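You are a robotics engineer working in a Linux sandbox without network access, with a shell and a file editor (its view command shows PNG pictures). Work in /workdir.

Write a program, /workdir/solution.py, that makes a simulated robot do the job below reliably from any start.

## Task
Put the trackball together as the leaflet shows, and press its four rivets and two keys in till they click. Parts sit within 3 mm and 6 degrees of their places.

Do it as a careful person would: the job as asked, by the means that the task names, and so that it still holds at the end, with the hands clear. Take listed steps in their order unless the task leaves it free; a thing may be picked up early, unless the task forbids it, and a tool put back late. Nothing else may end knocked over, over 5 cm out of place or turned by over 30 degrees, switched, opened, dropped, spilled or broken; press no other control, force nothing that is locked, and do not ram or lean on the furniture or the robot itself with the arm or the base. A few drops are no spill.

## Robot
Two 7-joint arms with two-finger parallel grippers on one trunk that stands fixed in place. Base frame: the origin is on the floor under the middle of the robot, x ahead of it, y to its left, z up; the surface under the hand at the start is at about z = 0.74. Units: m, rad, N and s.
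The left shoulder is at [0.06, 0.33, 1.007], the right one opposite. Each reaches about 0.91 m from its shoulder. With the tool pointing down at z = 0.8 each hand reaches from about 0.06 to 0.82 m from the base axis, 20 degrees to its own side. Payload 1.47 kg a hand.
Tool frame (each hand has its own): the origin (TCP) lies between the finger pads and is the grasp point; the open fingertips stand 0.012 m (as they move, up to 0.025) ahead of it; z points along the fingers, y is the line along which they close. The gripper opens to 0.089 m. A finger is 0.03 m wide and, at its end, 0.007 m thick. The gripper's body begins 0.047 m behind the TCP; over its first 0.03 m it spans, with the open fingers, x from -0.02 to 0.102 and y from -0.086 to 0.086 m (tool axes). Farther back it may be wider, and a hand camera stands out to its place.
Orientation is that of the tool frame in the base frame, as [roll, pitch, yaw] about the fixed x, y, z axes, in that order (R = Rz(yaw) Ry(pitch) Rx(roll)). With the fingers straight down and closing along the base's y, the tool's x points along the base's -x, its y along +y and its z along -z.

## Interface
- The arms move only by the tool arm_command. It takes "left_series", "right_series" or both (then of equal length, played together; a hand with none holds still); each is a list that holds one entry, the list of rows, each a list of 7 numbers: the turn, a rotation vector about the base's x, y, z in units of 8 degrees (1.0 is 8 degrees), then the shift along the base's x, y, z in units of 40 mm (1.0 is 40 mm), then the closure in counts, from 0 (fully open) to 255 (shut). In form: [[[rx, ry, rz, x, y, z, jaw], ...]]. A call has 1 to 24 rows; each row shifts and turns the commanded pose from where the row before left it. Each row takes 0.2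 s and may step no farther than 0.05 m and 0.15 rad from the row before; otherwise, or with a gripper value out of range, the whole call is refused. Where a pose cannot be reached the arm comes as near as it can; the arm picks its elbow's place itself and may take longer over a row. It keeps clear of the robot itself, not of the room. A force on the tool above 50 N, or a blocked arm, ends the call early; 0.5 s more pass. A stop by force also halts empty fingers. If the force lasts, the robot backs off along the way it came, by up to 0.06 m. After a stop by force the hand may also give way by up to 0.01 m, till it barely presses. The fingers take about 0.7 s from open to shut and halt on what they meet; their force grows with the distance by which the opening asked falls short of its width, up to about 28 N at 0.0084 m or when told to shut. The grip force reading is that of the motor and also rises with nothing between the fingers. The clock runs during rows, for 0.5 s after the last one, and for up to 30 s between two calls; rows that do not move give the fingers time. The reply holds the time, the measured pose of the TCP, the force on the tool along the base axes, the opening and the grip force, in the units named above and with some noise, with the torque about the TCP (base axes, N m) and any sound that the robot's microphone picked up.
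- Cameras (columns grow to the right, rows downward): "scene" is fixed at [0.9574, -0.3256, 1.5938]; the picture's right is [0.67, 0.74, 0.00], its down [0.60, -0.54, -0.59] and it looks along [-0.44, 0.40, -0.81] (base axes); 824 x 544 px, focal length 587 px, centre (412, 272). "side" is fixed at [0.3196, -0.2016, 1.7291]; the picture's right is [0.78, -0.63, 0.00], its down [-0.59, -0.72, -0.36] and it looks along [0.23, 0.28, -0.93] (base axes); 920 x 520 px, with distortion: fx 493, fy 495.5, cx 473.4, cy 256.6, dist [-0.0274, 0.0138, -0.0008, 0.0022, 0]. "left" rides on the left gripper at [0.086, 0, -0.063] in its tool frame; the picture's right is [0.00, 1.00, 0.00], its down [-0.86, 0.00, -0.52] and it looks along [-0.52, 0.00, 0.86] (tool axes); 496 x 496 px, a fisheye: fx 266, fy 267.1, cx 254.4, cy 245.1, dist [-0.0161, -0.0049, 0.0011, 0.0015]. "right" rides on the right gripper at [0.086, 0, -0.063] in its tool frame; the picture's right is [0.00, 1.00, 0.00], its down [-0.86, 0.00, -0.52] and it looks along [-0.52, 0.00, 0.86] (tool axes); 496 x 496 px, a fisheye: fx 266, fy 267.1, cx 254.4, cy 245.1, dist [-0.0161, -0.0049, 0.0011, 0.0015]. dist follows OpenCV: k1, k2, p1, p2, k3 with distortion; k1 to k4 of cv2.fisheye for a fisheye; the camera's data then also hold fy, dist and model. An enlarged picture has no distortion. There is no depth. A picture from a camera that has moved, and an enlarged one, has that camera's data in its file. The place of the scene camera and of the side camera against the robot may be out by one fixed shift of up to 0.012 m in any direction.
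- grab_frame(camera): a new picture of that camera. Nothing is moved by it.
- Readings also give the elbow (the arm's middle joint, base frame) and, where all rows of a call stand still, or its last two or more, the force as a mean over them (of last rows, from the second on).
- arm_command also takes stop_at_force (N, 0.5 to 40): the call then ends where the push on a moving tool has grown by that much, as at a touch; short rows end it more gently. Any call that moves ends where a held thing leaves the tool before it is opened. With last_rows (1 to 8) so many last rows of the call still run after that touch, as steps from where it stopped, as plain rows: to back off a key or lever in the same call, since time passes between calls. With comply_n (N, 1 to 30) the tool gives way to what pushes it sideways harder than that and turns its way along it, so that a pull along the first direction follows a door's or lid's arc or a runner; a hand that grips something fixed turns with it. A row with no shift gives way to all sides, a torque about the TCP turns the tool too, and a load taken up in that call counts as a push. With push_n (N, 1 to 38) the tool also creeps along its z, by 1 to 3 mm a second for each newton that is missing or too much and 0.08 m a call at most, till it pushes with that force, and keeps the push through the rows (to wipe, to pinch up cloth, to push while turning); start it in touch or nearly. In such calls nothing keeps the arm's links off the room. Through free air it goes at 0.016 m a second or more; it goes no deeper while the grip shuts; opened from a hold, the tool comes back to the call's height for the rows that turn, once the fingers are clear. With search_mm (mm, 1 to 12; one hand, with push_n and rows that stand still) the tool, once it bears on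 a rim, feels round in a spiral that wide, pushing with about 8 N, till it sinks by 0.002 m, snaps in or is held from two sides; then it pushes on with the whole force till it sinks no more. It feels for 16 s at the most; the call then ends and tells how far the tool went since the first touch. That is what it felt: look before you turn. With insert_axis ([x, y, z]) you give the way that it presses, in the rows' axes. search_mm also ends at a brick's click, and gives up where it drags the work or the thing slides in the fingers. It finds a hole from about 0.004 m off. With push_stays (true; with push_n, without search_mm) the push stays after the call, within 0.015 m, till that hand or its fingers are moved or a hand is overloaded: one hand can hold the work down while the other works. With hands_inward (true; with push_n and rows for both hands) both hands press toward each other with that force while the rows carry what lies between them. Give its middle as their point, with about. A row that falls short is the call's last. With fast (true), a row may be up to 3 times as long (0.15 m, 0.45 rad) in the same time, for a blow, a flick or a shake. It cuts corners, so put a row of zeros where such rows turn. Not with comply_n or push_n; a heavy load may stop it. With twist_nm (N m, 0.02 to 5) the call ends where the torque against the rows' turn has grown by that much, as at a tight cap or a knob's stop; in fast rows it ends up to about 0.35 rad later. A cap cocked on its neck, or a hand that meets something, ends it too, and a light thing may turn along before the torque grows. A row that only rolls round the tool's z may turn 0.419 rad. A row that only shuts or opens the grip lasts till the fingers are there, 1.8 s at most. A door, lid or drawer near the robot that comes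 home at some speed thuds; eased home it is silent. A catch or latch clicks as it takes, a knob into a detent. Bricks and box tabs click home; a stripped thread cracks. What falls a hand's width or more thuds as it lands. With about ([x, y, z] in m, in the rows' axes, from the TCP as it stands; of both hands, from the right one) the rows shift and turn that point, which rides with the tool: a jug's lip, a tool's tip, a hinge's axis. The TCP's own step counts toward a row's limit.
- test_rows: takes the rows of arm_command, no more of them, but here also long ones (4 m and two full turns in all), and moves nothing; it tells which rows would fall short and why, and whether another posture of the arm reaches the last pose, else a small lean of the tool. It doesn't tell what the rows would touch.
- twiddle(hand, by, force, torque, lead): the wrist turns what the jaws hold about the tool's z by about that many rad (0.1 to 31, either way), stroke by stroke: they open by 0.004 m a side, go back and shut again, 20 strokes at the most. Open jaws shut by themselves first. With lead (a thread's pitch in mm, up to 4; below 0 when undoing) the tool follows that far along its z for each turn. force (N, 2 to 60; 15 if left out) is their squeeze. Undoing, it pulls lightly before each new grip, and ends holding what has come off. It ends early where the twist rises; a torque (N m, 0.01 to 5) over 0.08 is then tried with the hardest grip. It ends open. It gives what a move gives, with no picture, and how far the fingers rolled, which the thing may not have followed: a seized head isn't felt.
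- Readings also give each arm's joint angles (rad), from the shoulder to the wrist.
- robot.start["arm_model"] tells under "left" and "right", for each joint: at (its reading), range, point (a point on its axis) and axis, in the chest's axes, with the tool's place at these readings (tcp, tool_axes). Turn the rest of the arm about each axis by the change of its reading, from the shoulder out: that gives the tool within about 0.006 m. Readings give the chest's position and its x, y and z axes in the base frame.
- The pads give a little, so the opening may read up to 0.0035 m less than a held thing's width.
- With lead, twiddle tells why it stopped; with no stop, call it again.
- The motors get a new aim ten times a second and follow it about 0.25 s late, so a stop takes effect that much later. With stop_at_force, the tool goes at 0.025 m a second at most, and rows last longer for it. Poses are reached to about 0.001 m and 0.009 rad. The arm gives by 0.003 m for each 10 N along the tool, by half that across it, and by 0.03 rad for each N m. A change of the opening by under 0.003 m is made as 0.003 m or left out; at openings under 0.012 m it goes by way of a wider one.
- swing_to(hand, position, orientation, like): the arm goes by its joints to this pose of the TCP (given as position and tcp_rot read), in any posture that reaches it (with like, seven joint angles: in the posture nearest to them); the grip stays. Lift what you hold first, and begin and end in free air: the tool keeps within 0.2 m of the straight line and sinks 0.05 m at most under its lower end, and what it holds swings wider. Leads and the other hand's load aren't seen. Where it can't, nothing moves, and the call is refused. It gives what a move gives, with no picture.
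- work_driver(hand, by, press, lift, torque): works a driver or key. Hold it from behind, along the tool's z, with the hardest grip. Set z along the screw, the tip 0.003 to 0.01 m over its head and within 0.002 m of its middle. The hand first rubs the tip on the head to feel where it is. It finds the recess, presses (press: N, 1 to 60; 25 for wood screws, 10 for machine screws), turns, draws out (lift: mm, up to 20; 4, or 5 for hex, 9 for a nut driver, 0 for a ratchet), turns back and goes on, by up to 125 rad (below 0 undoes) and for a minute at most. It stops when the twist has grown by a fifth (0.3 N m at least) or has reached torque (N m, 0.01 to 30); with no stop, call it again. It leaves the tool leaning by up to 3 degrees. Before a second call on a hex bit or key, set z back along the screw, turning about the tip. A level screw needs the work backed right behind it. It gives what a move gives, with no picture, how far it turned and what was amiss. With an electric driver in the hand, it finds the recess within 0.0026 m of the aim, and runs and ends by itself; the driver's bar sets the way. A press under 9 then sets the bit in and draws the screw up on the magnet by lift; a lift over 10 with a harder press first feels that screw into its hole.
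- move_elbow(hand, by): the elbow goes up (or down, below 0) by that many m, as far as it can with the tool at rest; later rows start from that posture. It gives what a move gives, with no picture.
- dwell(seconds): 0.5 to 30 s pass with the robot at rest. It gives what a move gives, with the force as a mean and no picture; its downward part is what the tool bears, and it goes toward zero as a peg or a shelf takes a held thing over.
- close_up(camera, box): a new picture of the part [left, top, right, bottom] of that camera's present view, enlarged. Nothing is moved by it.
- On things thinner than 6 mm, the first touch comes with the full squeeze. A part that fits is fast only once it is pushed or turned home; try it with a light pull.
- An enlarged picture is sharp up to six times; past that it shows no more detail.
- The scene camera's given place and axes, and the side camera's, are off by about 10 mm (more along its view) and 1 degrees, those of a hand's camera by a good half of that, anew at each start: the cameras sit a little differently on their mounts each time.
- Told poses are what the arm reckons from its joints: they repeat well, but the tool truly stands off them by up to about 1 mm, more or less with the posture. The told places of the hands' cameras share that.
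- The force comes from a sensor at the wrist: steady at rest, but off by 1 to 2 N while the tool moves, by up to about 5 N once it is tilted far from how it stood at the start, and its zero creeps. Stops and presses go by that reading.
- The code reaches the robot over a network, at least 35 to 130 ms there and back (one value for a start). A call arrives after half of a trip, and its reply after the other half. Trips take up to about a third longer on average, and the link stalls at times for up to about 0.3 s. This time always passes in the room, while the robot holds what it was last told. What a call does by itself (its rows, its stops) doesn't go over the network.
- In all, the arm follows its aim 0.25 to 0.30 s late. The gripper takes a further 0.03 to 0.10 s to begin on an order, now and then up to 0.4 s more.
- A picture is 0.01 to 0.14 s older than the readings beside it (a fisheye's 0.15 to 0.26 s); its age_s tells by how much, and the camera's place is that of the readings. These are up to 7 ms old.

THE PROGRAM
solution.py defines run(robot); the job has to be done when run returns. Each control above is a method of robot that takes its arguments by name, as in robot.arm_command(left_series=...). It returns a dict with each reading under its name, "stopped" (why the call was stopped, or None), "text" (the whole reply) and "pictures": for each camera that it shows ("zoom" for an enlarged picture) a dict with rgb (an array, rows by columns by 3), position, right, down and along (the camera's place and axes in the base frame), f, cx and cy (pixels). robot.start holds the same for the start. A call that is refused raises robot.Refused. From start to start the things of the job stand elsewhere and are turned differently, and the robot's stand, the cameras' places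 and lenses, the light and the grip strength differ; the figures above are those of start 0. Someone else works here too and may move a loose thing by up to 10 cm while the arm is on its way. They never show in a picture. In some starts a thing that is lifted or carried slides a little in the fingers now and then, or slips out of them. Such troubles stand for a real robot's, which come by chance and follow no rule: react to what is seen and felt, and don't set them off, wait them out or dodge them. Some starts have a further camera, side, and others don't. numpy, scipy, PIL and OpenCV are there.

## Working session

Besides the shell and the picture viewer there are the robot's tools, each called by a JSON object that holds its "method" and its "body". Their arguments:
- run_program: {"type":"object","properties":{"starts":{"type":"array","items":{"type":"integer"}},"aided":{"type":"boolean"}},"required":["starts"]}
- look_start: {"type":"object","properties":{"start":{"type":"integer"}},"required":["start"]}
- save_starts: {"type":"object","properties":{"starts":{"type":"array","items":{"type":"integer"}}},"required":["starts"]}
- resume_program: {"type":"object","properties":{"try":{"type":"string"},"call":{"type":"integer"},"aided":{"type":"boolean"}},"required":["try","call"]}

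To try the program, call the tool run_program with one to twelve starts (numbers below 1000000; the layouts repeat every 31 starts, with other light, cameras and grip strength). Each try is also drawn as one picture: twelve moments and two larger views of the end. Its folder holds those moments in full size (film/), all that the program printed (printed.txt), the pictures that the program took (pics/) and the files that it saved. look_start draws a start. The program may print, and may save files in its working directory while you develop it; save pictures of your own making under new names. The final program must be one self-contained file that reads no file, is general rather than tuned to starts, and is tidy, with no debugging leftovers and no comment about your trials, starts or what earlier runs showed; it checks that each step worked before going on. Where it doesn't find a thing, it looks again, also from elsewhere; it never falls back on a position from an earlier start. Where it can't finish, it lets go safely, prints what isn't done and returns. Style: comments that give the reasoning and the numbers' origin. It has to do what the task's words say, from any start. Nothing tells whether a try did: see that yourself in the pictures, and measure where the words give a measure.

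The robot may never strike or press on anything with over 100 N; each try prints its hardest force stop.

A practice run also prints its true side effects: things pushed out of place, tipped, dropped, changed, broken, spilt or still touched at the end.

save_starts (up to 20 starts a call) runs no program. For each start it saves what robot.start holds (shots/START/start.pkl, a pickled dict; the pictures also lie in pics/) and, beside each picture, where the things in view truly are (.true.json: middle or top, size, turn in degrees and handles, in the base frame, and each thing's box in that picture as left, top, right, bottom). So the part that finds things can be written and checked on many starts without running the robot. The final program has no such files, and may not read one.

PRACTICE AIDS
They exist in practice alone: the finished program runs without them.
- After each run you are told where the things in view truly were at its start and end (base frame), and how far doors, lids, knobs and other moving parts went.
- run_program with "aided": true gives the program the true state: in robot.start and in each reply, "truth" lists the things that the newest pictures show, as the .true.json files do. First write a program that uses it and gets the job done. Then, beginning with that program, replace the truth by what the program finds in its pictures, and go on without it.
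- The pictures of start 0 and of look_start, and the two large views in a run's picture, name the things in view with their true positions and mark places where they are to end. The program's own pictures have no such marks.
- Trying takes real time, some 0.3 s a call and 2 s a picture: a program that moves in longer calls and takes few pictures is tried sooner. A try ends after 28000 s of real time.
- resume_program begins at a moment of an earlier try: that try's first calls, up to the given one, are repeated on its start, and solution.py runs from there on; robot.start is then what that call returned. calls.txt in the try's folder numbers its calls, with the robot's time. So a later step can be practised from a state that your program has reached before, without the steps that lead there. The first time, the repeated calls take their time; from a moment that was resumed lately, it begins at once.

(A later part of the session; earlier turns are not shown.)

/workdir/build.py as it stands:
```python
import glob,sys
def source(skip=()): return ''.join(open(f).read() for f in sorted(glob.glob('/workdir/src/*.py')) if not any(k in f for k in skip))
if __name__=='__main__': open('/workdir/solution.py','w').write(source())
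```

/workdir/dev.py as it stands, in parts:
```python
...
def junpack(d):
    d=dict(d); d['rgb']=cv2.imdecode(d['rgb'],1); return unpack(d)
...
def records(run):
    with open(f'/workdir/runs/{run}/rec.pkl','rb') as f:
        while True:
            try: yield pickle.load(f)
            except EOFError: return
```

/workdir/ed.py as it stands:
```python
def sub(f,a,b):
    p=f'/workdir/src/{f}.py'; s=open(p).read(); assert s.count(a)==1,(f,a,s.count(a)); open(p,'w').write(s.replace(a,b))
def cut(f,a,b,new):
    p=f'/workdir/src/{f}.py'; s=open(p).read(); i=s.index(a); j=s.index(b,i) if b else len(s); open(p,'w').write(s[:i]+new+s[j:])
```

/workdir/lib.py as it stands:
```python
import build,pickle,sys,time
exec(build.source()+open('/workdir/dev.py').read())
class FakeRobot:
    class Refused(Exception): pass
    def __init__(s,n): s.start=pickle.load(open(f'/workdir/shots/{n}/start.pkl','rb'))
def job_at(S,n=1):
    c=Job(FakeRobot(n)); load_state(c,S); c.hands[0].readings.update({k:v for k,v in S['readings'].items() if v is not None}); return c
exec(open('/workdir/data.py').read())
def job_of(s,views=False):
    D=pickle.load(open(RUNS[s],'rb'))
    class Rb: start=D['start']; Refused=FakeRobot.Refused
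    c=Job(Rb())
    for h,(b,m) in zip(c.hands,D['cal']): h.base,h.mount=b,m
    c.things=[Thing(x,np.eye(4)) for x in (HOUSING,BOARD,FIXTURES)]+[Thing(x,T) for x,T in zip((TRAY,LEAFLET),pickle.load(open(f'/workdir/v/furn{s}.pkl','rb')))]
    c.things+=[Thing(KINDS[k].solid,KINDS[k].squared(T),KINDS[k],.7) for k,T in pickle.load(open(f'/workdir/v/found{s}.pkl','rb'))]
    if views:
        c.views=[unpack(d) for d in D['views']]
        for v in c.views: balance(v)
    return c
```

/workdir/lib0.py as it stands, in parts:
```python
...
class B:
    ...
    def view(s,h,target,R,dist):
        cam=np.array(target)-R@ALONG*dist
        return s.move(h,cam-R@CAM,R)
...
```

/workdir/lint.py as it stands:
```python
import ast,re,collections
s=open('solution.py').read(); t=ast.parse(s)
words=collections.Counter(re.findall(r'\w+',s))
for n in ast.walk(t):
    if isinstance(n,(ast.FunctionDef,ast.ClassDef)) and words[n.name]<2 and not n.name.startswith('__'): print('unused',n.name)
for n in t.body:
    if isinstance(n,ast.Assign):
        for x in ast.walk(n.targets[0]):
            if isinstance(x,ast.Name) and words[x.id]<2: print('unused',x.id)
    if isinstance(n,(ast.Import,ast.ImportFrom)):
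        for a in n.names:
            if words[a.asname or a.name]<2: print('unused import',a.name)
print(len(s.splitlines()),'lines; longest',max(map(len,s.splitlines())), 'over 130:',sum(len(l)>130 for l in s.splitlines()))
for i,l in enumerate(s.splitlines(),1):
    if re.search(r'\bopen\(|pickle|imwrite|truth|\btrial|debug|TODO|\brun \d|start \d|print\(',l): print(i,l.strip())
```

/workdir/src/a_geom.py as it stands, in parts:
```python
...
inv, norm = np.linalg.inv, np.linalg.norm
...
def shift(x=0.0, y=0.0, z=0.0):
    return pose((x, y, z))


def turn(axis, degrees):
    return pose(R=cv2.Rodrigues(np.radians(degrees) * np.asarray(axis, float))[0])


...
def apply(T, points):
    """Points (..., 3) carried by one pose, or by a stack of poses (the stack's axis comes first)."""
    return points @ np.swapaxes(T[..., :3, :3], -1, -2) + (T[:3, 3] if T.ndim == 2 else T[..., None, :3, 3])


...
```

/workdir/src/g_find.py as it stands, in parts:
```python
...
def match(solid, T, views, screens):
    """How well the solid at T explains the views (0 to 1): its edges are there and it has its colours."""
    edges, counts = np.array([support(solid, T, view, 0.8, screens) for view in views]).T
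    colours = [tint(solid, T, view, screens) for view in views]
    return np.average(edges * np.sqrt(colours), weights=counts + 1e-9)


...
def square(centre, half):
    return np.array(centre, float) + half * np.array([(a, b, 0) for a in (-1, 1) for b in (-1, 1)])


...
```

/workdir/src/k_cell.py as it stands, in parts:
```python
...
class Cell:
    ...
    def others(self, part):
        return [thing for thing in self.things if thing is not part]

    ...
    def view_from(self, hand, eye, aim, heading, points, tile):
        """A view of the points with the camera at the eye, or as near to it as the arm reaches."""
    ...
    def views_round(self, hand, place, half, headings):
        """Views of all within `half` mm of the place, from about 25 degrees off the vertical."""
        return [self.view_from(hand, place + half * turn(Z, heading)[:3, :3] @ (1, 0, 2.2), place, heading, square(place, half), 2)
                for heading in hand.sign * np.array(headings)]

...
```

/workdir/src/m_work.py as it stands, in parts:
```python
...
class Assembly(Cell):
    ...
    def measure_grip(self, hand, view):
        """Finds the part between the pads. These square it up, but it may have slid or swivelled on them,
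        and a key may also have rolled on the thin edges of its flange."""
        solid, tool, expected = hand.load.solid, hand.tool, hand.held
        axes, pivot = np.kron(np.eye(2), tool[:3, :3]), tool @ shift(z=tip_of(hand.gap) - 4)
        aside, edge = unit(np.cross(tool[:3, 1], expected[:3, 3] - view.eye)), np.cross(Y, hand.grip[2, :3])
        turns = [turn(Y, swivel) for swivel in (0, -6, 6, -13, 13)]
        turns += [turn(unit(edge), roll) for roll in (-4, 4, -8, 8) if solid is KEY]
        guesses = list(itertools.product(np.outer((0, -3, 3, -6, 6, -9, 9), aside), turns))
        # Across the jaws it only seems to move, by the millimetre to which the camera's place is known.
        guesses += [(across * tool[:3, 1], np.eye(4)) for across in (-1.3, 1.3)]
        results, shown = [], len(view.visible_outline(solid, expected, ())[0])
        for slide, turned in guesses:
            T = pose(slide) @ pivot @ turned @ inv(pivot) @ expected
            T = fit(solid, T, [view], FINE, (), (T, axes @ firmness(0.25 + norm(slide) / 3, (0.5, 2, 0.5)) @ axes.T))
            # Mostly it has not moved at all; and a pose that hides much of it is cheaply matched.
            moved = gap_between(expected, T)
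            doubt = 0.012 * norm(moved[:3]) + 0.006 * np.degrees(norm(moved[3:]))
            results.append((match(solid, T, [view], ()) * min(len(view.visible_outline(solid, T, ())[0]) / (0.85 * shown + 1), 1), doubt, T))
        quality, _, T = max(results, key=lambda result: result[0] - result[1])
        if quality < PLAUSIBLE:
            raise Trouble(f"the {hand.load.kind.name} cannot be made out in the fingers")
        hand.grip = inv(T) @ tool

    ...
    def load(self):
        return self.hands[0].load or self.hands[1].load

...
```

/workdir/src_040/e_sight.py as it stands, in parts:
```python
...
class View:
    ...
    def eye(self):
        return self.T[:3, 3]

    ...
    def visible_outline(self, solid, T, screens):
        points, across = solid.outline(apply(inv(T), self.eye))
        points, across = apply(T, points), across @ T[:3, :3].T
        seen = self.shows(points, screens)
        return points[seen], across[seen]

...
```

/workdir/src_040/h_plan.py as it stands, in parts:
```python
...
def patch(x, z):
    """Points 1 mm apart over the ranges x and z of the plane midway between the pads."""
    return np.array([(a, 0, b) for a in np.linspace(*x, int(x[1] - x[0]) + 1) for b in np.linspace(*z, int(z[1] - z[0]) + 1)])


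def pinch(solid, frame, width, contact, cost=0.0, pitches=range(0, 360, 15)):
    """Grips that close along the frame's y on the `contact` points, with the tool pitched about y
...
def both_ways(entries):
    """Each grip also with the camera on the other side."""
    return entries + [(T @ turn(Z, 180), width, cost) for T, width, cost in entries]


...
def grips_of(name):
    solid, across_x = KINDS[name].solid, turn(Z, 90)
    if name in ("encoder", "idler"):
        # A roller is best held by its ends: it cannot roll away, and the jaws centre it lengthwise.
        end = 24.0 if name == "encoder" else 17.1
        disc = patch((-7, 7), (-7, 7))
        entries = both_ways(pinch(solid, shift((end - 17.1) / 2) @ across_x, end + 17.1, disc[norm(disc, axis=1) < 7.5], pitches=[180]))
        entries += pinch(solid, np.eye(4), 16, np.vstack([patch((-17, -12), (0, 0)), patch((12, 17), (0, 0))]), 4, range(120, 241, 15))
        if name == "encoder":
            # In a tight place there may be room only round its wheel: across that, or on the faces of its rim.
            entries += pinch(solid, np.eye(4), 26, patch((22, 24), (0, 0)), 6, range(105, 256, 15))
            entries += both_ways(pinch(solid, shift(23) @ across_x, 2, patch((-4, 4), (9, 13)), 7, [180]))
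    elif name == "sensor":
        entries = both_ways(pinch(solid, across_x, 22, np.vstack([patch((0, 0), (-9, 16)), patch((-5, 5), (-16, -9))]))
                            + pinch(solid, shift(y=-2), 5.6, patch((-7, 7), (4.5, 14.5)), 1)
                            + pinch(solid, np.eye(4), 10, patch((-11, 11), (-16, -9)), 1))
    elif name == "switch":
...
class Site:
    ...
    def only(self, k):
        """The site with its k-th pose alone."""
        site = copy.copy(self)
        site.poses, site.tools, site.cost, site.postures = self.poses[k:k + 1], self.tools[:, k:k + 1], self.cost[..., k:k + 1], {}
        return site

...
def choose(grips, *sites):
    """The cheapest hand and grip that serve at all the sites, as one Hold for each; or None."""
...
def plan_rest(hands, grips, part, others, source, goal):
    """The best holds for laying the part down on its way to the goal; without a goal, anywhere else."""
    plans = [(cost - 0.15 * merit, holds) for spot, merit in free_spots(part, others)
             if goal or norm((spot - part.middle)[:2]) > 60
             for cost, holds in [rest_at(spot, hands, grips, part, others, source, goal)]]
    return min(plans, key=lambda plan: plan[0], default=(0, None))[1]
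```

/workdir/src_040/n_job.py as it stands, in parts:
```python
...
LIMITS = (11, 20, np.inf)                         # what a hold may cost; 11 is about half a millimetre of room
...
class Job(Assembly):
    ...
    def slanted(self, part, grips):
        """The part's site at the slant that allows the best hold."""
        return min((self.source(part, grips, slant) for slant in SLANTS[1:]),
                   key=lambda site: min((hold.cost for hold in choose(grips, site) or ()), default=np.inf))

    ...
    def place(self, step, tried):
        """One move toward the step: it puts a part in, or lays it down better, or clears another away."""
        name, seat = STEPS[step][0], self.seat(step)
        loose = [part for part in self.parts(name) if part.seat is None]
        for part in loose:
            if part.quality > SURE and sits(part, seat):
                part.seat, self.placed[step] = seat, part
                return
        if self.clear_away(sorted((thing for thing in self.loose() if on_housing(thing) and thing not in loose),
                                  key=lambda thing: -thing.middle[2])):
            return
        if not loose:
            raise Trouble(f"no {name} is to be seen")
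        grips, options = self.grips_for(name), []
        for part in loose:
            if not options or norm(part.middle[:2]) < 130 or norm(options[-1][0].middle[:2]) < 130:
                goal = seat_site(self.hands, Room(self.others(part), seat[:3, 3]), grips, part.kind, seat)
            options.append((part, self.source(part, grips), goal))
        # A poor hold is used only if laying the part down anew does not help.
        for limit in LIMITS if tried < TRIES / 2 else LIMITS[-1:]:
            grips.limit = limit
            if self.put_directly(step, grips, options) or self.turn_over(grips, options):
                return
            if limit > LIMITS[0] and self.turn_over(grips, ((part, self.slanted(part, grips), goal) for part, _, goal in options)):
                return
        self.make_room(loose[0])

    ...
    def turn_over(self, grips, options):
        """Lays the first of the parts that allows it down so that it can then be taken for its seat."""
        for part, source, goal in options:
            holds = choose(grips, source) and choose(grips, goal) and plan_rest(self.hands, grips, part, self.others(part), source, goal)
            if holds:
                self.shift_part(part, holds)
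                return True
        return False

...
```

```bash
cd /workdir && cat > e6.py <<'EOF'
from ed import *
sub('h_plan','''        disc = patch((-7, 7), (-7, 7))
        entries = both_ways(pinch(solid, shift((end - 17.1) / 2) @ across_x, end + 17.1, disc[norm(disc, axis=1) < 7.5], pitches=[180]))
        entries += pinch(solid, np.eye(4), 16, np.vstack([patch((-17, -12), (0, 0)), patch((12, 17), (0, 0))]), 4, range(120, 241, 15))
''','''        disc = np.array([point for point in patch((-7, 7), (-7, 7)) if norm(point) < 7.5])
        bearings = np.vstack([patch((-17, -12), (0, 0)), patch((12, 17), (0, 0))])
        entries = both_ways(pinch(solid, shift((end - 17.1) / 2) @ across_x, end + 17.1, disc, pitches=[180]))
        entries += pinch(solid, np.eye(4), 16, bearings, 4, range(120, 241, 15))
''')
sub('h_plan','''        site.poses, site.tools, site.cost, site.postures = self.poses[k:k + 1], self.tools[:, k:k + 1], self.cost[..., k:k + 1], {}
''','''        site.poses, site.tools, site.cost = self.poses[k:k + 1], self.tools[:, k:k + 1], self.cost[..., k:k + 1]
        site.postures = {}
''')
sub('k_cell','''        return [self.view_from(hand, place + half * turn(Z, heading)[:3, :3] @ (1, 0, 2.2), place, heading, square(place, half), 2)
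''','''        eye = half * np.array([1, 0, 2.2])
        return [self.view_from(hand, place + apply(turn(Z, heading), eye), place, heading, square(place, half), 2)
''')
sub('m_work','''            results.append((match(solid, T, [view], ()) * min(len(view.visible_outline(solid, T, ())[0]) / (0.85 * shown + 1), 1), doubt, T))
''','''            share = len(view.visible_outline(solid, T, ())[0]) / (0.85 * shown + 1)
            results.append((match(solid, T, [view], ()) * min(share, 1), doubt, T))
''')
sub('n_job','''            if limit > LIMITS[0] and self.turn_over(grips, ((part, self.slanted(part, grips), goal) for part, _, goal in options)):
''','''            askew = ((part, self.slanted(part, grips), goal) for part, _, goal in options)
            if limit > LIMITS[0] and self.turn_over(grips, askew):
''')
sub('n_job','''            holds = choose(grips, source) and choose(grips, goal) and plan_rest(self.hands, grips, part, self.others(part), source, goal)
''','''            feasible = choose(grips, source) and choose(grips, goal)
            holds = feasible and plan_rest(self.hands, grips, part, self.others(part), source, goal)
''')
EOF
python3 e6.py && python3 build.py && python3 lint.py | head -2 && (timeout 500 python3 sim2.py 0 29 -v > /tmp/a.txt 2>&1 &); timeout 500 python3 sim2.py 0 23 -v | cut -c1-900; python3 - <<'EOF'
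from lib import *
r=[r for r in records('041_start133') if r['tag']=='grip'][3]; c=job_at(r['state']); h=[h for h in c.hands if h.load][0]; v=junpack(r['view']); h.grip=r['pre']; c.measure_grip(h,v); print(h.load.kind.name,match(h.load.solid,h.held,[v],()))
EOF
wait; sleep 45; cut -c1-900 /tmp/a.txt
```

```text
2190 lines; longest 130 over 130: 0
2169 print(f"Step {step + 1}, {verb} the {STEPS[step][0]}: {trouble}.")
23 OK 21 356s enc:r41/7(2)[45,77,77,71]>15(3) enc:l41/8(2)[61,53,45,69,87]>0(3) idl:r34/0(2)[45,45,61,69,80]>15(2) sen:l10/15(3)[45,53,45,45,45]>REST-56,223 sen:l6/60(5)[47,45,45,53,61,77,77,86]>30(5) sen:l22/15(2)[51,53,53,53,61,61,66]>15(2) swi:r12/15(3)[45,45,45,69,77,96]>15(2) swi:r20/59(5)[45,45,44,45]>REST-25,210 swi:l12/0(2)[45,45,77,91]>0(2) bal:l57/15(4)[53,61,69,109,109,96]>15(4) cov:r30/20(3)[70,109,117,126]>20(3) riv:r14/42(4)[45,45,45,45,45,44,60,110]>30(5) riv:r14/59(6)[45,53,85,93,93,118]>30(5) riv:r23/1(6)[45,45,45,45,45]>REST6,-239 riv:r14/60(7)[45,45,43,61,110]>30(6) riv:r23/1(6)[77,77,69,45,45,45,45]>REST6,-148 riv:r14/0(3)[45,45,45,45,45,45,46,46,45]>REST6,-150 riv:l14/33(4)[45,93,101,101,116]>40(9) key:r28/1(2)[45,69,101,124]>0(4) key:r36/16(2)[45,53,52,53]>REST5,-270 key:r28/0(2)[45,45,61,101,101,124]>0(4) 
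Counter({'swing': 194, ('empty', 1): 98, ('low', True): 21, ('play', np.float64(9.0)): 17, ('play', np.float64(6.0)): 2, ('play', np.float64(7.5)): 2})
carry top [ 87. 110. 124. 125. 126.] out [ -51. -126. -187. -204. -218.]
ball 
cover 
switch 
encoder 
sensor 
rivet [5.4 5.4 5.5 5.9 9.4]
idler 
key 
sensor 0.806337944798688
29 OK 19 161s enc:l41/16(3)[69,77,69,92,100,100]>30(4) enc:l26/26(9)[53,85,92,83]>45(8) idl:r34/44(11)[61,76,76,84,93,77]>REST-145,-59 idl:r34/0(2)[45,85,93,93,80]>15(3) sen:l22/44(3)[45,53,53,45,69,76,85]>45(4) sen:l22/31(2)[51,45,45,45,61,74]>30(3) swi:r12/1(2)[45,85,77,75]>0(2) swi:l12/15(2)[45,45,45,45,69,85,85,95]>15(3) bal:r57/0(3)[64,93,93,93,96]>15(4) cov:r48/0(3)[53,45,45,45,45]>REST35,-195 cov:r30/20(3)[78,117,117,126]>20(3) riv:r14/62(5)[45,44,42,43,104]>10(4) riv:r14/51(5)[45,45,53,52,84,84,118]>20(5) riv:l14/29(7)[45,45,45]>REST-128,-75 riv:r14/63(6)[46,103,99,88,90,120]>10(5) riv:r14/1(3)[85,77,53,45,45,45]>REST4,-148 riv:r14/13(6)[45,93,101,101,127]>60(11) key:r28/1(2)[45,69,101,124]>0(4) key:r28/1(2)[45,45,45,45,101,101,124]>0(4) 
Counter({'swing': 180, ('empty', 1): 96, ('low', True): 19, ('play', np.float64(9.0)): 16, ('play', np.float64(7.5)): 2, ('play', np.float64(6.0)): 1})
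carry top [ 95. 119. 124. 127. 127.] out [ -81. -132. -135. -144. -154.]
ball 
cover 
switch 
encoder 
sensor 
rivet [ 3.6  3.6  4.7  5.1 11.3]
idler 
key 
```

```bash
cd /workdir && rm -rf src_042 && cp -r src src_042 && python3 build.py && cp solution.py final_042.py && md5sum solution.py
```

```text
fd6f9aa3ed7a17b1f9926d8ddc5d9669  solution.py
```

{"method": "run_program", "body": {"starts": [146,147,148,149,150,151,152,153,154,155,156,157]}}

```text
start 146: the program ran to its end; ended at 1222 s after 715 calls; force stops 0; side effects: none; picture: runs/042_start146/film.png
truly, at the start (base frame, m): encoder roller middle [0.733, 0.071, 0.76], turned -91.0 degrees; encoder roller middle [0.683, 0.308, 0.76], turned 14.0 degrees; idler roller middle [0.633, 0.244, 0.758], turned -28.0 degrees; optical sensor middle [0.762, 0.253, 0.756], turned 87.0 degrees; optical sensor middle [0.451, 0.2, 0.766], turned 29.0 degrees; click switch middle [0.419, 0.081, 0.75], turned 49.0 degrees; click switch middle [0.426, 0.04, 0.75], turned -3.0 degrees; yellow ball middle [0.49, 0.085, 0.779], turned 123.0 degrees; trackball cover middle [0.65, -0.165, 0.766], turned -90.0 degrees; push rivet middle [0.481, -0.203, 0.757], turned -59.0 degrees; push rivet middle [0.624, -0.27, 0.757], turned 142.0 degrees; push rivet middle [0.535, -0.065, 0.757], turned -125.0 degrees; push rivet middle [0.497, -0.262, 0.757], turned 67.0 degrees; click key middle [0.573, -0.321, 0.75], turned 84.0 degrees; click key middle [0.506, -0.322, 0.75], turned -122.0 degrees; trackball housing middle [0.62, 0.04, 0.777], turned -90.0 degrees
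truly, at the end (base frame, m): encoder roller middle [0.625, 0.066, 0.774], turned -180.0 degrees; encoder roller middle [0.658, 0.033, 0.774], turned -91.0 degrees; idler roller middle [0.607, 0.015, 0.774], turned 135.0 degrees; optical sensor middle [0.605, 0.081, 0.773], turned 1.0 degrees; optical sensor middle [0.674, 0.013, 0.773], turned -90.0 degrees; click switch middle [0.569, 0.01, 0.78], turned -90.0 degrees; click switch middle [0.569, 0.071, 0.78], turned -90.0 degrees; yellow ball middle [0.628, 0.036, 0.792], turned -116.0 degrees; trackball cover middle [0.621, 0.04, 0.79], turned -90.0 degrees; push rivet middle [0.559, -0.023, 0.804], turned -125.0 degrees; push rivet middle [0.681, -0.023, 0.804], turned -101.0 degrees; push rivet middle [0.681, 0.103, 0.804], turned 128.0 degrees; push rivet middle [0.559, 0.103, 0.804], turned 146.0 degrees; click key middle [0.57, 0.07, 0.805], turned 90.0 degrees; click key middle [0.57, 0.01, 0.805], turned -90.0 degrees
Step 3, put in the idler: the idler is not rightly in the fingers.
The trackball is together, and its rivets and keys have clicked.

start 147: the program ran to its end; ended at 1562 s after 804 calls; force stops 0; side effects: none; picture: runs/042_start147/film.png
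truly, at the start (base frame, m): encoder roller middle [0.467, -0.023, 0.76], turned 155.0 degrees; encoder roller middle [0.654, 0.245, 0.76], turned -119.0 degrees; idler roller middle [0.412, 0.001, 0.748], turned -89.0 degrees; optical sensor middle [0.732, 0.139, 0.766], turned 127.0 degrees; optical sensor middle [0.775, 0.086, 0.751], turned 132.0 degrees; click switch middle [0.425, 0.072, 0.746], turned -60.0 degrees; click switch middle [0.433, -0.115, 0.75], turned -59.0 degrees; yellow ball middle [0.776, 0.229, 0.769], turned 19.0 degrees; trackball cover middle [0.65, -0.265, 0.766], turned -90.0 degrees; push rivet middle [0.493, -0.31, 0.757], turned 140.0 degrees; push rivet middle [0.667, -0.159, 0.757], turned -152.0 degrees; push rivet middle [0.541, -0.357, 0.757], turned 173.0 degrees; push rivet middle [0.549, -0.419, 0.745], turned 98.0 degrees; click key middle [0.652, -0.404, 0.753], turned -154.0 degrees; click key middle [0.481, -0.234, 0.76], turned 147.0 degrees; trackball housing middle [0.62, -0.06, 0.777], turned -90.0 degrees
truly, at the end (base frame, m): encoder roller middle [0.658, -0.067, 0.774], turned -90.0 degrees; encoder roller middle [0.625, -0.034, 0.774], turned 180.0 degrees; idler roller middle [0.608, -0.085, 0.774], turned 135.0 degrees; optical sensor middle [0.674, -0.087, 0.773], turned -90.0 degrees; optical sensor middle [0.605, -0.018, 0.773], turned 0.0 degrees; click switch middle [0.569, -0.03, 0.78], turned 90.0 degrees; click switch middle [0.569, -0.09, 0.78], turned 90.0 degrees; yellow ball middle [0.628, -0.064, 0.792], turned 129.0 degrees; trackball cover middle [0.621, -0.06, 0.79], turned -90.0 degrees; push rivet middle [0.559, -0.123, 0.804], turned -147.0 degrees; push rivet middle [0.681, 0.003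, 0.804], turned 85.0 degrees; push rivet middle [0.681, -0.123, 0.804], turned -109.0 degrees; push rivet middle [0.559, 0.003, 0.804], turned 160.0 degrees; click key middle [0.57, -0.03, 0.805], turned -90.0 degrees; click key middle [0.57, -0.09, 0.805], turned -90.0 degrees
The trackball is together, and its rivets and keys have clicked.

start 148: the program ran to its end; ended at 1372 s after 781 calls; force stops 0; side effects: none; picture: runs/042_start148/film.png
truly, at the start (base frame, m): encoder roller middle [0.752, 0.195, 0.756], turned 38.0 degrees; encoder roller middle [0.791, 0.04, 0.751], turned 69.0 degrees; idler roller middle [0.457, 0.108, 0.758], turned -38.0 degrees; optical sensor middle [0.625, 0.309, 0.766], turned -153.0 degrees; optical sensor middle [0.634, 0.171, 0.766], turned -104.0 degrees; click switch middle [0.668, 0.325, 0.75], turned 1.0 degrees; click switch middle [0.761, 0.311, 0.75], turned 95.0 degrees; yellow ball middle [0.494, 0.294, 0.779], turned -156.0 degrees; trackball cover middle [0.65, -0.215, 0.766], turned -90.0 degrees; push rivet middle [0.568, -0.315, 0.757], turned -35.0 degrees; push rivet middle [0.496, -0.2, 0.757], turned 29.0 degrees; push rivet middle [0.502, -0.323, 0.757], turned -50.0 degrees; push rivet middle [0.496, -0.115, 0.757], turned -55.0 degrees; click key middle [0.613, -0.343, 0.75], turned 5.0 degrees; click key middle [0.485, -0.25, 0.76], turned -90.0 degrees; trackball housing middle [0.62, -0.01, 0.777], turned -90.0 degrees
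truly, at the end (base frame, m): encoder roller middle [0.658, -0.017, 0.774], turned -90.0 degrees; encoder roller middle [0.625, 0.016, 0.774], turned -179.0 degrees; idler roller middle [0.607, -0.035, 0.774], turned -45.0 degrees; optical sensor middle [0.674, -0.037, 0.773], turned -91.0 degrees; optical sensor middle [0.606, 0.031, 0.773], turned 0.0 degrees; click switch middle [0.57, 0.021, 0.78], turned 90.0 degrees; click switch middle [0.57, -0.04, 0.78], turned 90.0 degrees; yellow ball middle [0.628, -0.014, 0.792], turned 25.0 degrees; trackball cover middle [0.621, -0.01, 0.79], turned -90.0 degrees; push rivet middle [0.559, -0.073, 0.804], turned -145.0 degrees; push rivet middle [0.681, 0.053, 0.804], turned 60.0 degrees; push rivet middle [0.681, -0.073, 0.804], turned -62.0 degrees; push rivet middle [0.559, 0.053, 0.804], turned 138.0 degrees; click key middle [0.57, 0.02, 0.805], turned 91.0 degrees; click key middle [0.57, -0.04, 0.805], turned -90.0 degrees
Step 3, put in the idler: the left arm did not get there (stopped (left hand): the held thing left the tool; the commanded pose is now the measured one).
Step 7, put in the switch: the left arm did not get there (stopped (left hand): the held thing left the tool; the commanded pose is now the measured one).
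Step 7, put in the switch: not in its place: switch.
The trackball is together, and its rivets and keys have clicked.

start 149: the program ran to its end; ended at 1359 s after 816 calls; force stops 0; side effects: none; picture: runs/042_start149/film.png
truly, at the start (base frame, m): encoder roller middle [0.469, 0.315, 0.755], turned -134.0 degrees; encoder roller middle [0.432, 0.024, 0.755], turned 34.0 degrees; idler roller middle [0.726, -0.071, 0.758], turned -98.0 degrees; optical sensor middle [0.583, 0.292, 0.766], turned -54.0 degrees; optical sensor middle [0.508, 0.244, 0.766], turned -142.0 degrees; click switch middle [0.484, 0.055, 0.76], turned -168.0 degrees; click switch middle [0.722, 0.235, 0.76], turned 122.0 degrees; yellow ball middle [0.603, 0.196, 0.779], turned -47.0 degrees; trackball cover middle [0.65, -0.215, 0.766], turned -90.0 degrees; push rivet middle [0.54, -0.149, 0.761], turned -90.0 degrees; push rivet middle [0.52, -0.357, 0.751], turned -72.0 degrees; push rivet middle [0.623, -0.12, 0.757], turned -2.0 degrees; push rivet middle [0.58, -0.363, 0.745], turned -145.0 degrees; click key middle [0.499, -0.102, 0.76], turned -101.0 degrees; click key middle [0.5, -0.222, 0.76], turned 174.0 degrees; trackball kit board middle [0.595, -0.01, 0.752], turned -90.0 degrees
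truly, at the end (base frame, m): encoder roller middle [0.625, 0.016, 0.774], turned -180.0 degrees; encoder roller middle [0.658, -0.017, 0.774], turned -90.0 degrees; idler roller middle [0.608, -0.035, 0.774], turned -45.0 degrees; optical sensor middle [0.605, 0.031, 0.773], turned 0.0 degrees; optical sensor middle [0.673, -0.037, 0.773], turned -90.0 degrees; click switch middle [0.57, -0.04, 0.78], turned -90.0 degrees; click switch middle [0.569, 0.02, 0.78], turned 90.0 degrees; yellow ball middle [0.628, -0.014, 0.792], turned 58.0 degrees; trackball cover middle [0.621, -0.01, 0.79], turned -90.0 degrees; push rivet middle [0.559, -0.073, 0.804], turned -80.0 degrees; push rivet middle [0.681, 0.053, 0.804], turned 64.0 degrees; push rivet middle [0.681, -0.073, 0.804], turned -63.0 degrees; push rivet middle [0.559, 0.053, 0.804], turned -107.0 degrees; click key middle [0.57, 0.02, 0.805], turned -90.0 degrees; click key middle [0.57, -0.04, 0.805], turned -90.0 degrees
Step 9, put in the cover: the cover is not rightly in the fingers.
The trackball is together, and its rivets and keys have clicked.

start 150: the program ran to its end; ended at 1341 s after 736 calls; force stops 0; side effects: none; picture: runs/042_start150/film.png
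truly, at the start (base frame, m): encoder roller middle [0.405, 0.097, 0.76], turned 93.0 degrees; encoder roller middle [0.451, -0.028, 0.76], turned -12.0 degrees; idler roller middle [0.37, -0.13, 0.748], turned 137.0 degrees; optical sensor middle [0.646, 0.277, 0.747], turned 0.0 degrees; optical sensor middle [0.509, 0.187, 0.766], turned 173.0 degrees; click switch middle [0.69, 0.222, 0.76], turned 157.0 degrees; click switch middle [0.499, 0.283, 0.75], turned -111.0 degrees; yellow ball middle [0.397, 0.226, 0.779], turned -4.0 degrees; trackball cover middle [0.6, -0.265, 0.766], turned -90.0 degrees; push rivet middle [0.461, -0.155, 0.757], turned 36.0 degrees; push rivet middle [0.428, -0.246, 0.757], turned 15.0 degrees; push rivet middle [0.607, -0.17, 0.757], turned -88.0 degrees; push rivet middle [0.6, -0.368, 0.757], turned 38.0 degrees; click key middle [0.463, -0.42, 0.75], turned 0.0 degrees; click key middle [0.435, -0.3, 0.76], turned -90.0 degrees; trackball housing middle [0.57, -0.06, 0.777], turned -90.0 degrees
truly, at the end (base frame, m): encoder roller middle [0.575, -0.034, 0.774], turned -180.0 degrees; encoder roller middle [0.608, -0.067, 0.774], turned -90.0 degrees; idler roller middle [0.557, -0.084, 0.774], turned 135.0 degrees; optical sensor middle [0.555, -0.018, 0.773], turned 0.0 degrees; optical sensor middle [0.624, -0.086, 0.773], turned -90.0 degrees; click switch middle [0.52, -0.09, 0.78], turned 90.0 degrees; click switch middle [0.519, -0.029, 0.78], turned 90.0 degrees; yellow ball middle [0.578, -0.064, 0.792], turned 102.0 degrees; trackball cover middle [0.571, -0.059, 0.79], turned -90.0 degrees; push rivet middle [0.509, 0.003, 0.804], turned 162.0 degrees; push rivet middle [0.631, -0.123, 0.804], turned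 -79.0 degrees; push rivet middle [0.631, 0.003, 0.804], turned 86.0 degrees; push rivet middle [0.509, -0.123, 0.804], turned -124.0 degrees; click key middle [0.52, -0.029, 0.805], turned 90.0 degrees; click key middle [0.52, -0.089, 0.805], turned -90.0 degrees
The trackball is together, and its rivets and keys have clicked.

start 151: the program ran to its end; ended at 1473 s after 783 calls; force stops 0; side effects: none; picture: runs/042_start151/film.png
truly, at the start (base frame, m): encoder roller middle [0.674, 0.375, 0.755], turned -78.0 degrees; encoder roller middle [0.541, 0.277, 0.756], turned -160.0 degrees; idler roller middle [0.539, 0.22, 0.753], turned -112.0 degrees; optical sensor middle [0.699, 0.19, 0.766], turned 179.0 degrees; optical sensor middle [0.761, 0.183, 0.757], turned 1.0 degrees; click switch middle [0.598, 0.127, 0.76], turned -118.0 degrees; click switch middle [0.565, 0.166, 0.76], turned -119.0 degrees; yellow ball middle [0.575, 0.353, 0.779], turned 93.0 degrees; trackball cover middle [0.74, -0.142, 0.766], turned 96.0 degrees; push rivet middle [0.598, -0.047, 0.757], turned 80.0 degrees; push rivet middle [0.711, -0.263, 0.757], turned 52.0 degrees; push rivet middle [0.654, -0.304, 0.745], turned 167.0 degrees; push rivet middle [0.621, -0.098, 0.757], turned 177.0 degrees; click key middle [0.585, -0.13, 0.76], turned -90.0 degrees; click key middle [0.61, -0.294, 0.75], turned -176.0 degrees; trackball kit board middle [0.695, 0.04, 0.752], turned -90.0 degrees
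truly, at the end (base frame, m): encoder roller middle [0.725, 0.066, 0.774], turned -180.0 degrees; encoder roller middle [0.758, 0.033, 0.774], turned -91.0 degrees; idler roller middle [0.708, 0.015, 0.774], turned 135.0 degrees; optical sensor middle [0.774, 0.013, 0.773], turned -90.0 degrees; optical sensor middle [0.705, 0.081, 0.773], turned 0.0 degrees; click switch middle [0.669, 0.071, 0.78], turned 90.0 degrees; click switch middle [0.669, 0.011, 0.78], turned 90.0 degrees; yellow ball middle [0.728, 0.036, 0.792], turned -87.0 degrees; trackball cover middle [0.721, 0.04, 0.79], turned -90.0 degrees; push rivet middle [0.659, -0.023, 0.804], turned -123.0 degrees; push rivet middle [0.781, -0.023, 0.804], turned -146.0 degrees; push rivet middle [0.659, 0.103, 0.804], turned -123.0 degrees; push rivet middle [0.781, 0.103, 0.804], turned 15.0 degrees; click key middle [0.67, 0.01, 0.805], turned -90.0 degrees; click key middle [0.67, 0.07, 0.805], turned -90.0 degrees
Step 5, put in the sensor: the sensor is not where it was.
Step 13, put in the rivet: the rivet is not where it was.
The trackball is together, and its rivets and keys have clicked.

start 152: the program ran to its end; ended at 2472 s after 1716 calls; force stops 0; side effects: tb rivet2 on the floor; picture: runs/042_start152/film.png
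truly, at the start (base frame, m): encoder roller middle [0.451, 0.244, 0.758], turned -34.0 degrees; encoder roller middle [0.818, 0.402, 0.751], turned 87.0 degrees; idler roller middle [0.46, 0.416, 0.753], turned 116.0 degrees; optical sensor middle [0.464, 0.286, 0.766], turned -8.0 degrees; optical sensor middle [0.494, 0.172, 0.766], turned -141.0 degrees; click switch middle [0.472, 0.353, 0.76], turned 79.0 degrees; click switch middle [0.547, 0.325, 0.76], turned -9.0 degrees; yellow ball middle [0.423, 0.06, 0.769], turned 45.0 degrees; trackball cover middle [0.65, -0.115, 0.766], turned -90.0 degrees; push rivet middle [0.582, -0.213, 0.757], turned -55.0 degrees; push rivet middle [0.59, -0.011, 0.757], turned 74.0 degrees; push rivet middle [0.502, -0.221, 0.757], turned -22.0 degrees; push rivet middle [0.644, -0.222, 0.757], turned -37.0 degrees; click key middle [0.523, -0.278, 0.75], turned -121.0 degrees; click key middle [0.481, -0.075, 0.76], turned -46.0 degrees; trackball housing middle [0.62, 0.09, 0.777], turned -90.0 degrees
truly, at the end (base frame, m): encoder roller middle [0.657, 0.082, 0.774], turned -91.0 degrees; encoder roller middle [0.625, 0.115, 0.774], turned 180.0 degrees; idler roller middle [0.608, 0.065, 0.774], turned 135.0 degrees; optical sensor middle [0.605, 0.132, 0.773], turned 0.0 degrees; optical sensor middle [0.673, 0.063, 0.773], turned -90.0 degrees; click switch middle [0.569, 0.06, 0.78], turned -90.0 degrees; click switch middle [0.569, 0.12, 0.78], turned -90.0 degrees; yellow ball middle [0.628, 0.086, 0.792], turned -14.0 degrees; trackball cover middle [0.621, 0.091, 0.79], turned -90.0 degrees; push rivet middle [0.559, 0.027, 0.805], turned -161.0 degrees; push rivet middle [0.681, 0.027, 0.805], turned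 -101.0 degrees; push rivet middle [0.614, -0.316, 0.006], turned -28.0 degrees; push rivet middle [0.559, 0.153, 0.805], turned -116.0 degrees; click key middle [0.523, -0.278, 0.75], turned -121.0 degrees; click key middle [0.481, -0.075, 0.76], turned -46.0 degrees
Step 11, put in the rivet: the rivet is not rightly in the fingers.
Step 11, put in the rivet: the left arm did not get there (stopped (left hand): the held thing left the tool; the commanded pose is now the measured one).
Step 11, put in the rivet: the rivet is not where it was.
Step 12, put in the rivet: the rivet cannot be gripped where it seems to lie.
Step 13, put in the rivet: the rivet cannot be gripped where it seems to lie.
Step 13, put in the rivet: the rivet cannot be gripped where it seems to lie.
Step 13, put in the rivet: the rivet cannot be gripped where it seems to lie.
Step 13, put in the rivet: the rivet is not where it was.
Step 13, put in the rivet: the rivet is not where it was.
Step 13, put in the rivet: no rivet is to be seen.
Step 13, put in the rivet: no rivet is to be seen.
Step 13, put in the rivet: the rivet cannot be gripped where it seems to lie.
Step 13, put in the rivet: the rivet cannot be gripped where it seems to lie.
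Step 13, put in the rivet: the rivet cannot be gripped where it seems to lie.
Step 13, put in the rivet: the rivet cannot be gripped where it seems to lie.
Step 13, put in the rivet: the rivet cannot be gripped where it seems to lie.
Not done: put in the rivet (step 13); press the rivet (step 10); press the rivet (step 11); press the rivet (step 12); press the rivet (step 13); put in the key (step 14); put in the key (step 15); press the key (step 14); press the key (step 15).

start 153: the program ran to its end; ended at 1406 s after 782 calls; force stops 0; side effects: none; picture: runs/042_start153/film.png
truly, at the start (base frame, m): encoder roller middle [0.849, 0.119, 0.755], turned -151.0 degrees; encoder roller middle [0.775, 0.25, 0.76], turned -16.0 degrees; idler roller middle [0.851, -0.024, 0.753], turned -46.0 degrees; optical sensor middle [0.601, 0.278, 0.756], turned 176.0 degrees; optical sensor middle [0.755, 0.201, 0.766], turned 136.0 degrees; click switch middle [0.633, 0.169, 0.76], turned 20.0 degrees; click switch middle [0.613, 0.078, 0.76], turned 61.0 degrees; yellow ball middle [0.591, -0.027, 0.779], turned 51.0 degrees; trackball cover middle [0.741, -0.299, 0.766], turned 92.0 degrees; push rivet middle [0.586, -0.401, 0.746], turned 9.0 degrees; push rivet middle [0.608, -0.188, 0.757], turned 105.0 degrees; push rivet middle [0.673, -0.174, 0.757], turned 5.0 degrees; push rivet middle [0.659, -0.406, 0.745], turned 116.0 degrees; click key middle [0.585, -0.23, 0.76], turned -90.0 degrees; click key middle [0.689, -0.418, 0.75], turned 55.0 degrees; trackball kit board middle [0.695, -0.06, 0.752], turned -90.0 degrees
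truly, at the end (base frame, m): encoder roller middle [0.725, -0.034, 0.774], turned -179.0 degrees; encoder roller middle [0.758, -0.067, 0.774], turned -90.0 degrees; idler roller middle [0.708, -0.085, 0.774], turned -45.0 degrees; optical sensor middle [0.774, -0.087, 0.773], turned -90.0 degrees; optical sensor middle [0.705, -0.018, 0.773], turned -1.0 degrees; click switch middle [0.669, -0.03, 0.78], turned -91.0 degrees; click switch middle [0.67, -0.089, 0.78], turned 90.0 degrees; yellow ball middle [0.728, -0.064, 0.792], turned -158.0 degrees; trackball cover middle [0.721, -0.059, 0.79], turned -90.0 degrees; push rivet middle [0.659, 0.003, 0.804], turned 149.0 degrees; push rivet middle [0.781, -0.123, 0.804], turned -140.0 degrees; push rivet middle [0.781, 0.003, 0.804], turned -178.0 degrees; push rivet middle [0.659, -0.123, 0.804], turned -70.0 degrees; click key middle [0.67, -0.089, 0.805], turned -90.0 degrees; click key middle [0.67, -0.029, 0.805], turned 90.0 degrees
Step 3, put in the idler: the idler is not where it was.
Step 15, put in the key: the key is not where it was.
The trackball is together, and its rivets and keys have clicked.

start 154: the program ran to its end; ended at 2033 s after 1162 calls; force stops 0; side effects: none; picture: runs/042_start154/film.png
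truly, at the start (base frame, m): encoder roller middle [0.621, 0.271, 0.76], turned -79.0 degrees; encoder roller middle [0.485, 0.341, 0.751], turned -117.0 degrees; idler roller middle [0.723, 0.099, 0.758], turned -170.0 degrees; optical sensor middle [0.718, -0.044, 0.766], turned 13.0 degrees; optical sensor middle [0.743, 0.136, 0.766], turned 6.0 degrees; click switch middle [0.689, 0.32, 0.746], turned 180.0 degrees; click switch middle [0.765, 0.039, 0.746], turned -29.0 degrees; yellow ball middle [0.766, 0.267, 0.769], turned 160.0 degrees; trackball cover middle [0.665, -0.251, 0.766], turned -174.0 degrees; push rivet middle [0.548, -0.364, 0.746], turned 37.0 degrees; push rivet middle [0.503, -0.322, 0.757], turned -65.0 degrees; push rivet middle [0.676, -0.118, 0.757], turned -10.0 degrees; push rivet middle [0.705, -0.148, 0.757], turned -67.0 degrees; click key middle [0.48, -0.214, 0.76], turned -87.0 degrees; click key middle [0.503, -0.109, 0.76], turned -31.0 degrees; trackball housing middle [0.62, -0.01, 0.777], turned -90.0 degrees
truly, at the end (base frame, m): encoder roller middle [0.658, -0.018, 0.774], turned -91.0 degrees; encoder roller middle [0.625, 0.016, 0.774], turned -180.0 degrees; idler roller middle [0.608, -0.035, 0.774], turned 135.0 degrees; optical sensor middle [0.674, -0.037, 0.773], turned -90.0 degrees; optical sensor middle [0.605, 0.031, 0.773], turned 1.0 degrees; click switch middle [0.569, -0.04, 0.78], turned -90.0 degrees; click switch middle [0.569, 0.021, 0.78], turned -90.0 degrees; yellow ball middle [0.628, -0.014, 0.792], turned -112.0 degrees; trackball cover middle [0.621, -0.01, 0.79], turned -90.0 degrees; push rivet middle [0.559, -0.073, 0.804], turned -151.0 degrees; push rivet middle [0.681, -0.073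, 0.804], turned -59.0 degrees; push rivet middle [0.559, 0.053, 0.804], turned 146.0 degrees; push rivet middle [0.681, 0.053, 0.804], turned 157.0 degrees; click key middle [0.57, -0.04, 0.805], turned -90.0 degrees; click key middle [0.57, 0.02, 0.805], turned 90.0 degrees
Step 2, put in the encoder: the left arm did not get there (stopped (left hand): the held thing left the tool; the commanded pose is now the measured one).
Step 7, put in the switch: the left arm did not get there (stopped (left hand): the held thing left the tool; the commanded pose is now the measured one).
Step 9, put in the cover: the right arm did not get there (stopped (right hand): the held thing left the tool; the commanded pose is now the measured one).
Step 13, put in the rivet: the rivet cannot be gripped where it seems to lie.
Step 13, put in the rivet: the rivet cannot be gripped where it seems to lie.
Step 13, put in the rivet: the left arm did not get there (it fell short).
Step 13, put in the rivet: the left arm did not get there (stopped (left hand): the held thing left the tool; the commanded pose is now the measured one).
The trackball is together, and its rivets and keys have clicked.

start 155: the program ran to its end; ended at 1204 s after 701 calls; force stops 0; side effects: none; picture: runs/042_start155/film.png
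truly, at the start (base frame, m): encoder roller middle [0.609, 0.229, 0.76], turned 129.0 degrees; encoder roller middle [0.496, 0.08, 0.76], turned 46.0 degrees; idler roller middle [0.402, 0.176, 0.748], turned -35.0 degrees; optical sensor middle [0.552, 0.308, 0.766], turned 116.0 degrees; optical sensor middle [0.488, 0.295, 0.766], turned -100.0 degrees; click switch middle [0.408, -0.046, 0.75], turned 105.0 degrees; click switch middle [0.765, 0.273, 0.75], turned -31.0 degrees; yellow ball middle [0.628, 0.115, 0.779], turned 12.0 degrees; trackball cover middle [0.639, -0.18, 0.766], turned 6.0 degrees; push rivet middle [0.505, -0.12, 0.757], turned -86.0 degrees; push rivet middle [0.504, -0.278, 0.757], turned -119.0 degrees; push rivet middle [0.516, -0.325, 0.757], turned -52.0 degrees; push rivet middle [0.483, -0.363, 0.745], turned -111.0 degrees; click key middle [0.602, -0.339, 0.757], turned -139.0 degrees; click key middle [0.528, -0.365, 0.75], turned 11.0 degrees; trackball housing middle [0.62, -0.01, 0.777], turned -90.0 degrees
truly, at the end (base frame, m): encoder roller middle [0.625, 0.015, 0.774], turned -180.0 degrees; encoder roller middle [0.658, -0.017, 0.774], turned -91.0 degrees; idler roller middle [0.608, -0.035, 0.774], turned 135.0 degrees; optical sensor middle [0.605, 0.031, 0.773], turned 0.0 degrees; optical sensor middle [0.673, -0.037, 0.773], turned -90.0 degrees; click switch middle [0.569, -0.04, 0.78], turned 90.0 degrees; click switch middle [0.57, 0.02, 0.78], turned -90.0 degrees; yellow ball middle [0.628, -0.014, 0.792], turned 118.0 degrees; trackball cover middle [0.621, -0.01, 0.79], turned -90.0 degrees; push rivet middle [0.681, -0.073, 0.804], turned -79.0 degrees; push rivet middle [0.681, 0.053, 0.804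], turned 86.0 degrees; push rivet middle [0.559, 0.053, 0.804], turned 151.0 degrees; push rivet middle [0.559, -0.073, 0.804], turned -146.0 degrees; click key middle [0.57, 0.02, 0.805], turned -90.0 degrees; click key middle [0.57, -0.04, 0.805], turned 90.0 degrees
The trackball is together, and its rivets and keys have clicked.

start 156: the program ran to its end; ended at 1563 s after 860 calls; force stops 0; side effects: none; picture: runs/042_start156/film.png
truly, at the start (base frame, m): encoder roller middle [0.475, 0.231, 0.76], turned 77.0 degrees; encoder roller middle [0.773, 0.248, 0.75], turned 98.0 degrees; idler roller middle [0.557, 0.091, 0.758], turned -6.0 degrees; optical sensor middle [0.733, 0.032, 0.766], turned 12.0 degrees; optical sensor middle [0.738, -0.046, 0.766], turned -91.0 degrees; click switch middle [0.722, -0.007, 0.76], turned -18.0 degrees; click switch middle [0.551, 0.299, 0.76], turned -150.0 degrees; yellow ball middle [0.499, -0.075, 0.779], turned -82.0 degrees; trackball cover middle [0.667, -0.317, 0.766], turned -56.0 degrees; push rivet middle [0.58, -0.177, 0.757], turned -120.0 degrees; push rivet middle [0.602, -0.124, 0.757], turned -11.0 degrees; push rivet middle [0.509, -0.144, 0.757], turned 113.0 degrees; push rivet middle [0.521, -0.359, 0.745], turned 81.0 degrees; click key middle [0.664, -0.146, 0.76], turned -121.0 degrees; click key middle [0.504, -0.282, 0.76], turned 141.0 degrees; trackball kit board middle [0.595, -0.01, 0.752], turned -90.0 degrees
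truly, at the end (base frame, m): encoder roller middle [0.625, 0.016, 0.774], turned -179.0 degrees; encoder roller middle [0.658, -0.017, 0.774], turned -90.0 degrees; idler roller middle [0.608, -0.035, 0.774], turned -45.0 degrees; optical sensor middle [0.605, 0.031, 0.773], turned 0.0 degrees; optical sensor middle [0.674, -0.037, 0.773], turned -90.0 degrees; click switch middle [0.57, 0.02, 0.78], turned -90.0 degrees; click switch middle [0.569, -0.04, 0.78], turned 90.0 degrees; yellow ball middle [0.628, -0.014, 0.792], turned -7.0 degrees; trackball cover middle [0.621, -0.01, 0.79], turned -90.0 degrees; push rivet middle [0.681, -0.073, 0.804], turned -78.0 degrees; push rivet middle [0.681, 0.053, 0.804], turned -110.0 degrees; push rivet middle [0.559, 0.053, 0.804], turned 116.0 degrees; push rivet middle [0.559, -0.073, 0.804], turned -123.0 degrees; click key middle [0.57, 0.02, 0.805], turned -90.0 degrees; click key middle [0.57, -0.04, 0.805], turned -90.0 degrees
Step 1, put in the encoder: the left arm did not get there (stopped (left hand): the held thing left the tool; the commanded pose is now the measured one).
Step 13, put in the rivet: the rivet is not rightly in the fingers.
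The trackball is together, and its rivets and keys have clicked.

start 157: the program ran to its end; ended at 1167 s after 717 calls; force stops 0; side effects: none; picture: runs/042_start157/film.png
truly, at the start (base frame, m): encoder roller middle [0.556, 0.131, 0.76], turned -137.0 degrees; encoder roller middle [0.622, 0.11, 0.761], turned 123.0 degrees; idler roller middle [0.474, 0.076, 0.748], turned 69.0 degrees; optical sensor middle [0.549, 0.22, 0.766], turned 97.0 degrees; optical sensor middle [0.551, 0.285, 0.766], turned -175.0 degrees; click switch middle [0.628, 0.249, 0.76], turned -36.0 degrees; click switch middle [0.506, -0.079, 0.76], turned 173.0 degrees; yellow ball middle [0.544, -0.01, 0.779], turned 176.0 degrees; trackball cover middle [0.717, -0.213, 0.766], turned 79.0 degrees; push rivet middle [0.608, -0.327, 0.757], turned 72.0 degrees; push rivet middle [0.529, -0.295, 0.757], turned 31.0 degrees; push rivet middle [0.636, -0.356, 0.746], turned 34.0 degrees; push rivet middle [0.566, -0.366, 0.746], turned 38.0 degrees; click key middle [0.529, -0.154, 0.76], turned -177.0 degrees; click key middle [0.535, -0.25, 0.76], turned -90.0 degrees; trackball housing middle [0.67, -0.01, 0.777], turned -90.0 degrees
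truly, at the end (base frame, m): encoder roller middle [0.708, -0.017, 0.774], turned -90.0 degrees; encoder roller middle [0.675, 0.016, 0.774], turned -179.0 degrees; idler roller middle [0.657, -0.034, 0.774], turned -45.0 degrees; optical sensor middle [0.656, 0.031, 0.773], turned 0.0 degrees; optical sensor middle [0.723, -0.037, 0.773], turned -90.0 degrees; click switch middle [0.619, 0.02, 0.78], turned -89.0 degrees; click switch middle [0.619, -0.04, 0.78], turned -90.0 degrees; yellow ball middle [0.678, -0.014, 0.792], turned -35.0 degrees; trackball cover middle [0.671, -0.01, 0.79], turned -90.0 degrees; push rivet middle [0.731, -0.073, 0.804], turned 79.0 degrees; push rivet middle [0.731, 0.053, 0.804], turned 78.0 degrees; push rivet middle [0.609, 0.053, 0.804], turned 160.0 degrees; push rivet middle [0.609, -0.073, 0.804], turned -138.0 degrees; click key middle [0.62, 0.02, 0.805], turned -90.0 degrees; click key middle [0.62, -0.04, 0.805], turned -90.0 degrees
Step 12, put in the rivet: the right arm did not get there (stopped (right hand): the held thing left the tool; the commanded pose is now the measured one).
The trackball is together, and its rivets and keys have clicked.
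```

```bash
cd /workdir; md5sum solution.py final_042.py; ls runs/042_start152 runs/042_start152/film; ls runs/042_start152/pics | wc -l; ls runs/042_start152/pics | head -5; grep -n -i "left the tool\|thud\|heard" runs/042_start152/calls.txt | cut -c1-220 | head; sed -n '1,3p' runs/042_start152/calls.txt | cut -c1-300
```

```text
fd6f9aa3ed7a17b1f9926d8ddc5d9669  solution.py
fd6f9aa3ed7a17b1f9926d8ddc5d9669  final_042.py
runs/042_start152:
calls.txt
film
film.png
pics
printed.txt
solution.py

runs/042_start152/film:
00_0s.png
01_58s.png
02_145s.png
03_235s.png
04_375s.png
05_584s.png
06_822s.png
07_1072s.png
08_1328s.png
09_1680s.png
10_2101s.png
11_2472s.png
1714
000_left.json
000_left.png
000_right.json
000_right.png
000_scene.json
1 0.9 s swing_to
2 2.7 s swing_to
3 5.4 s swing_to
```

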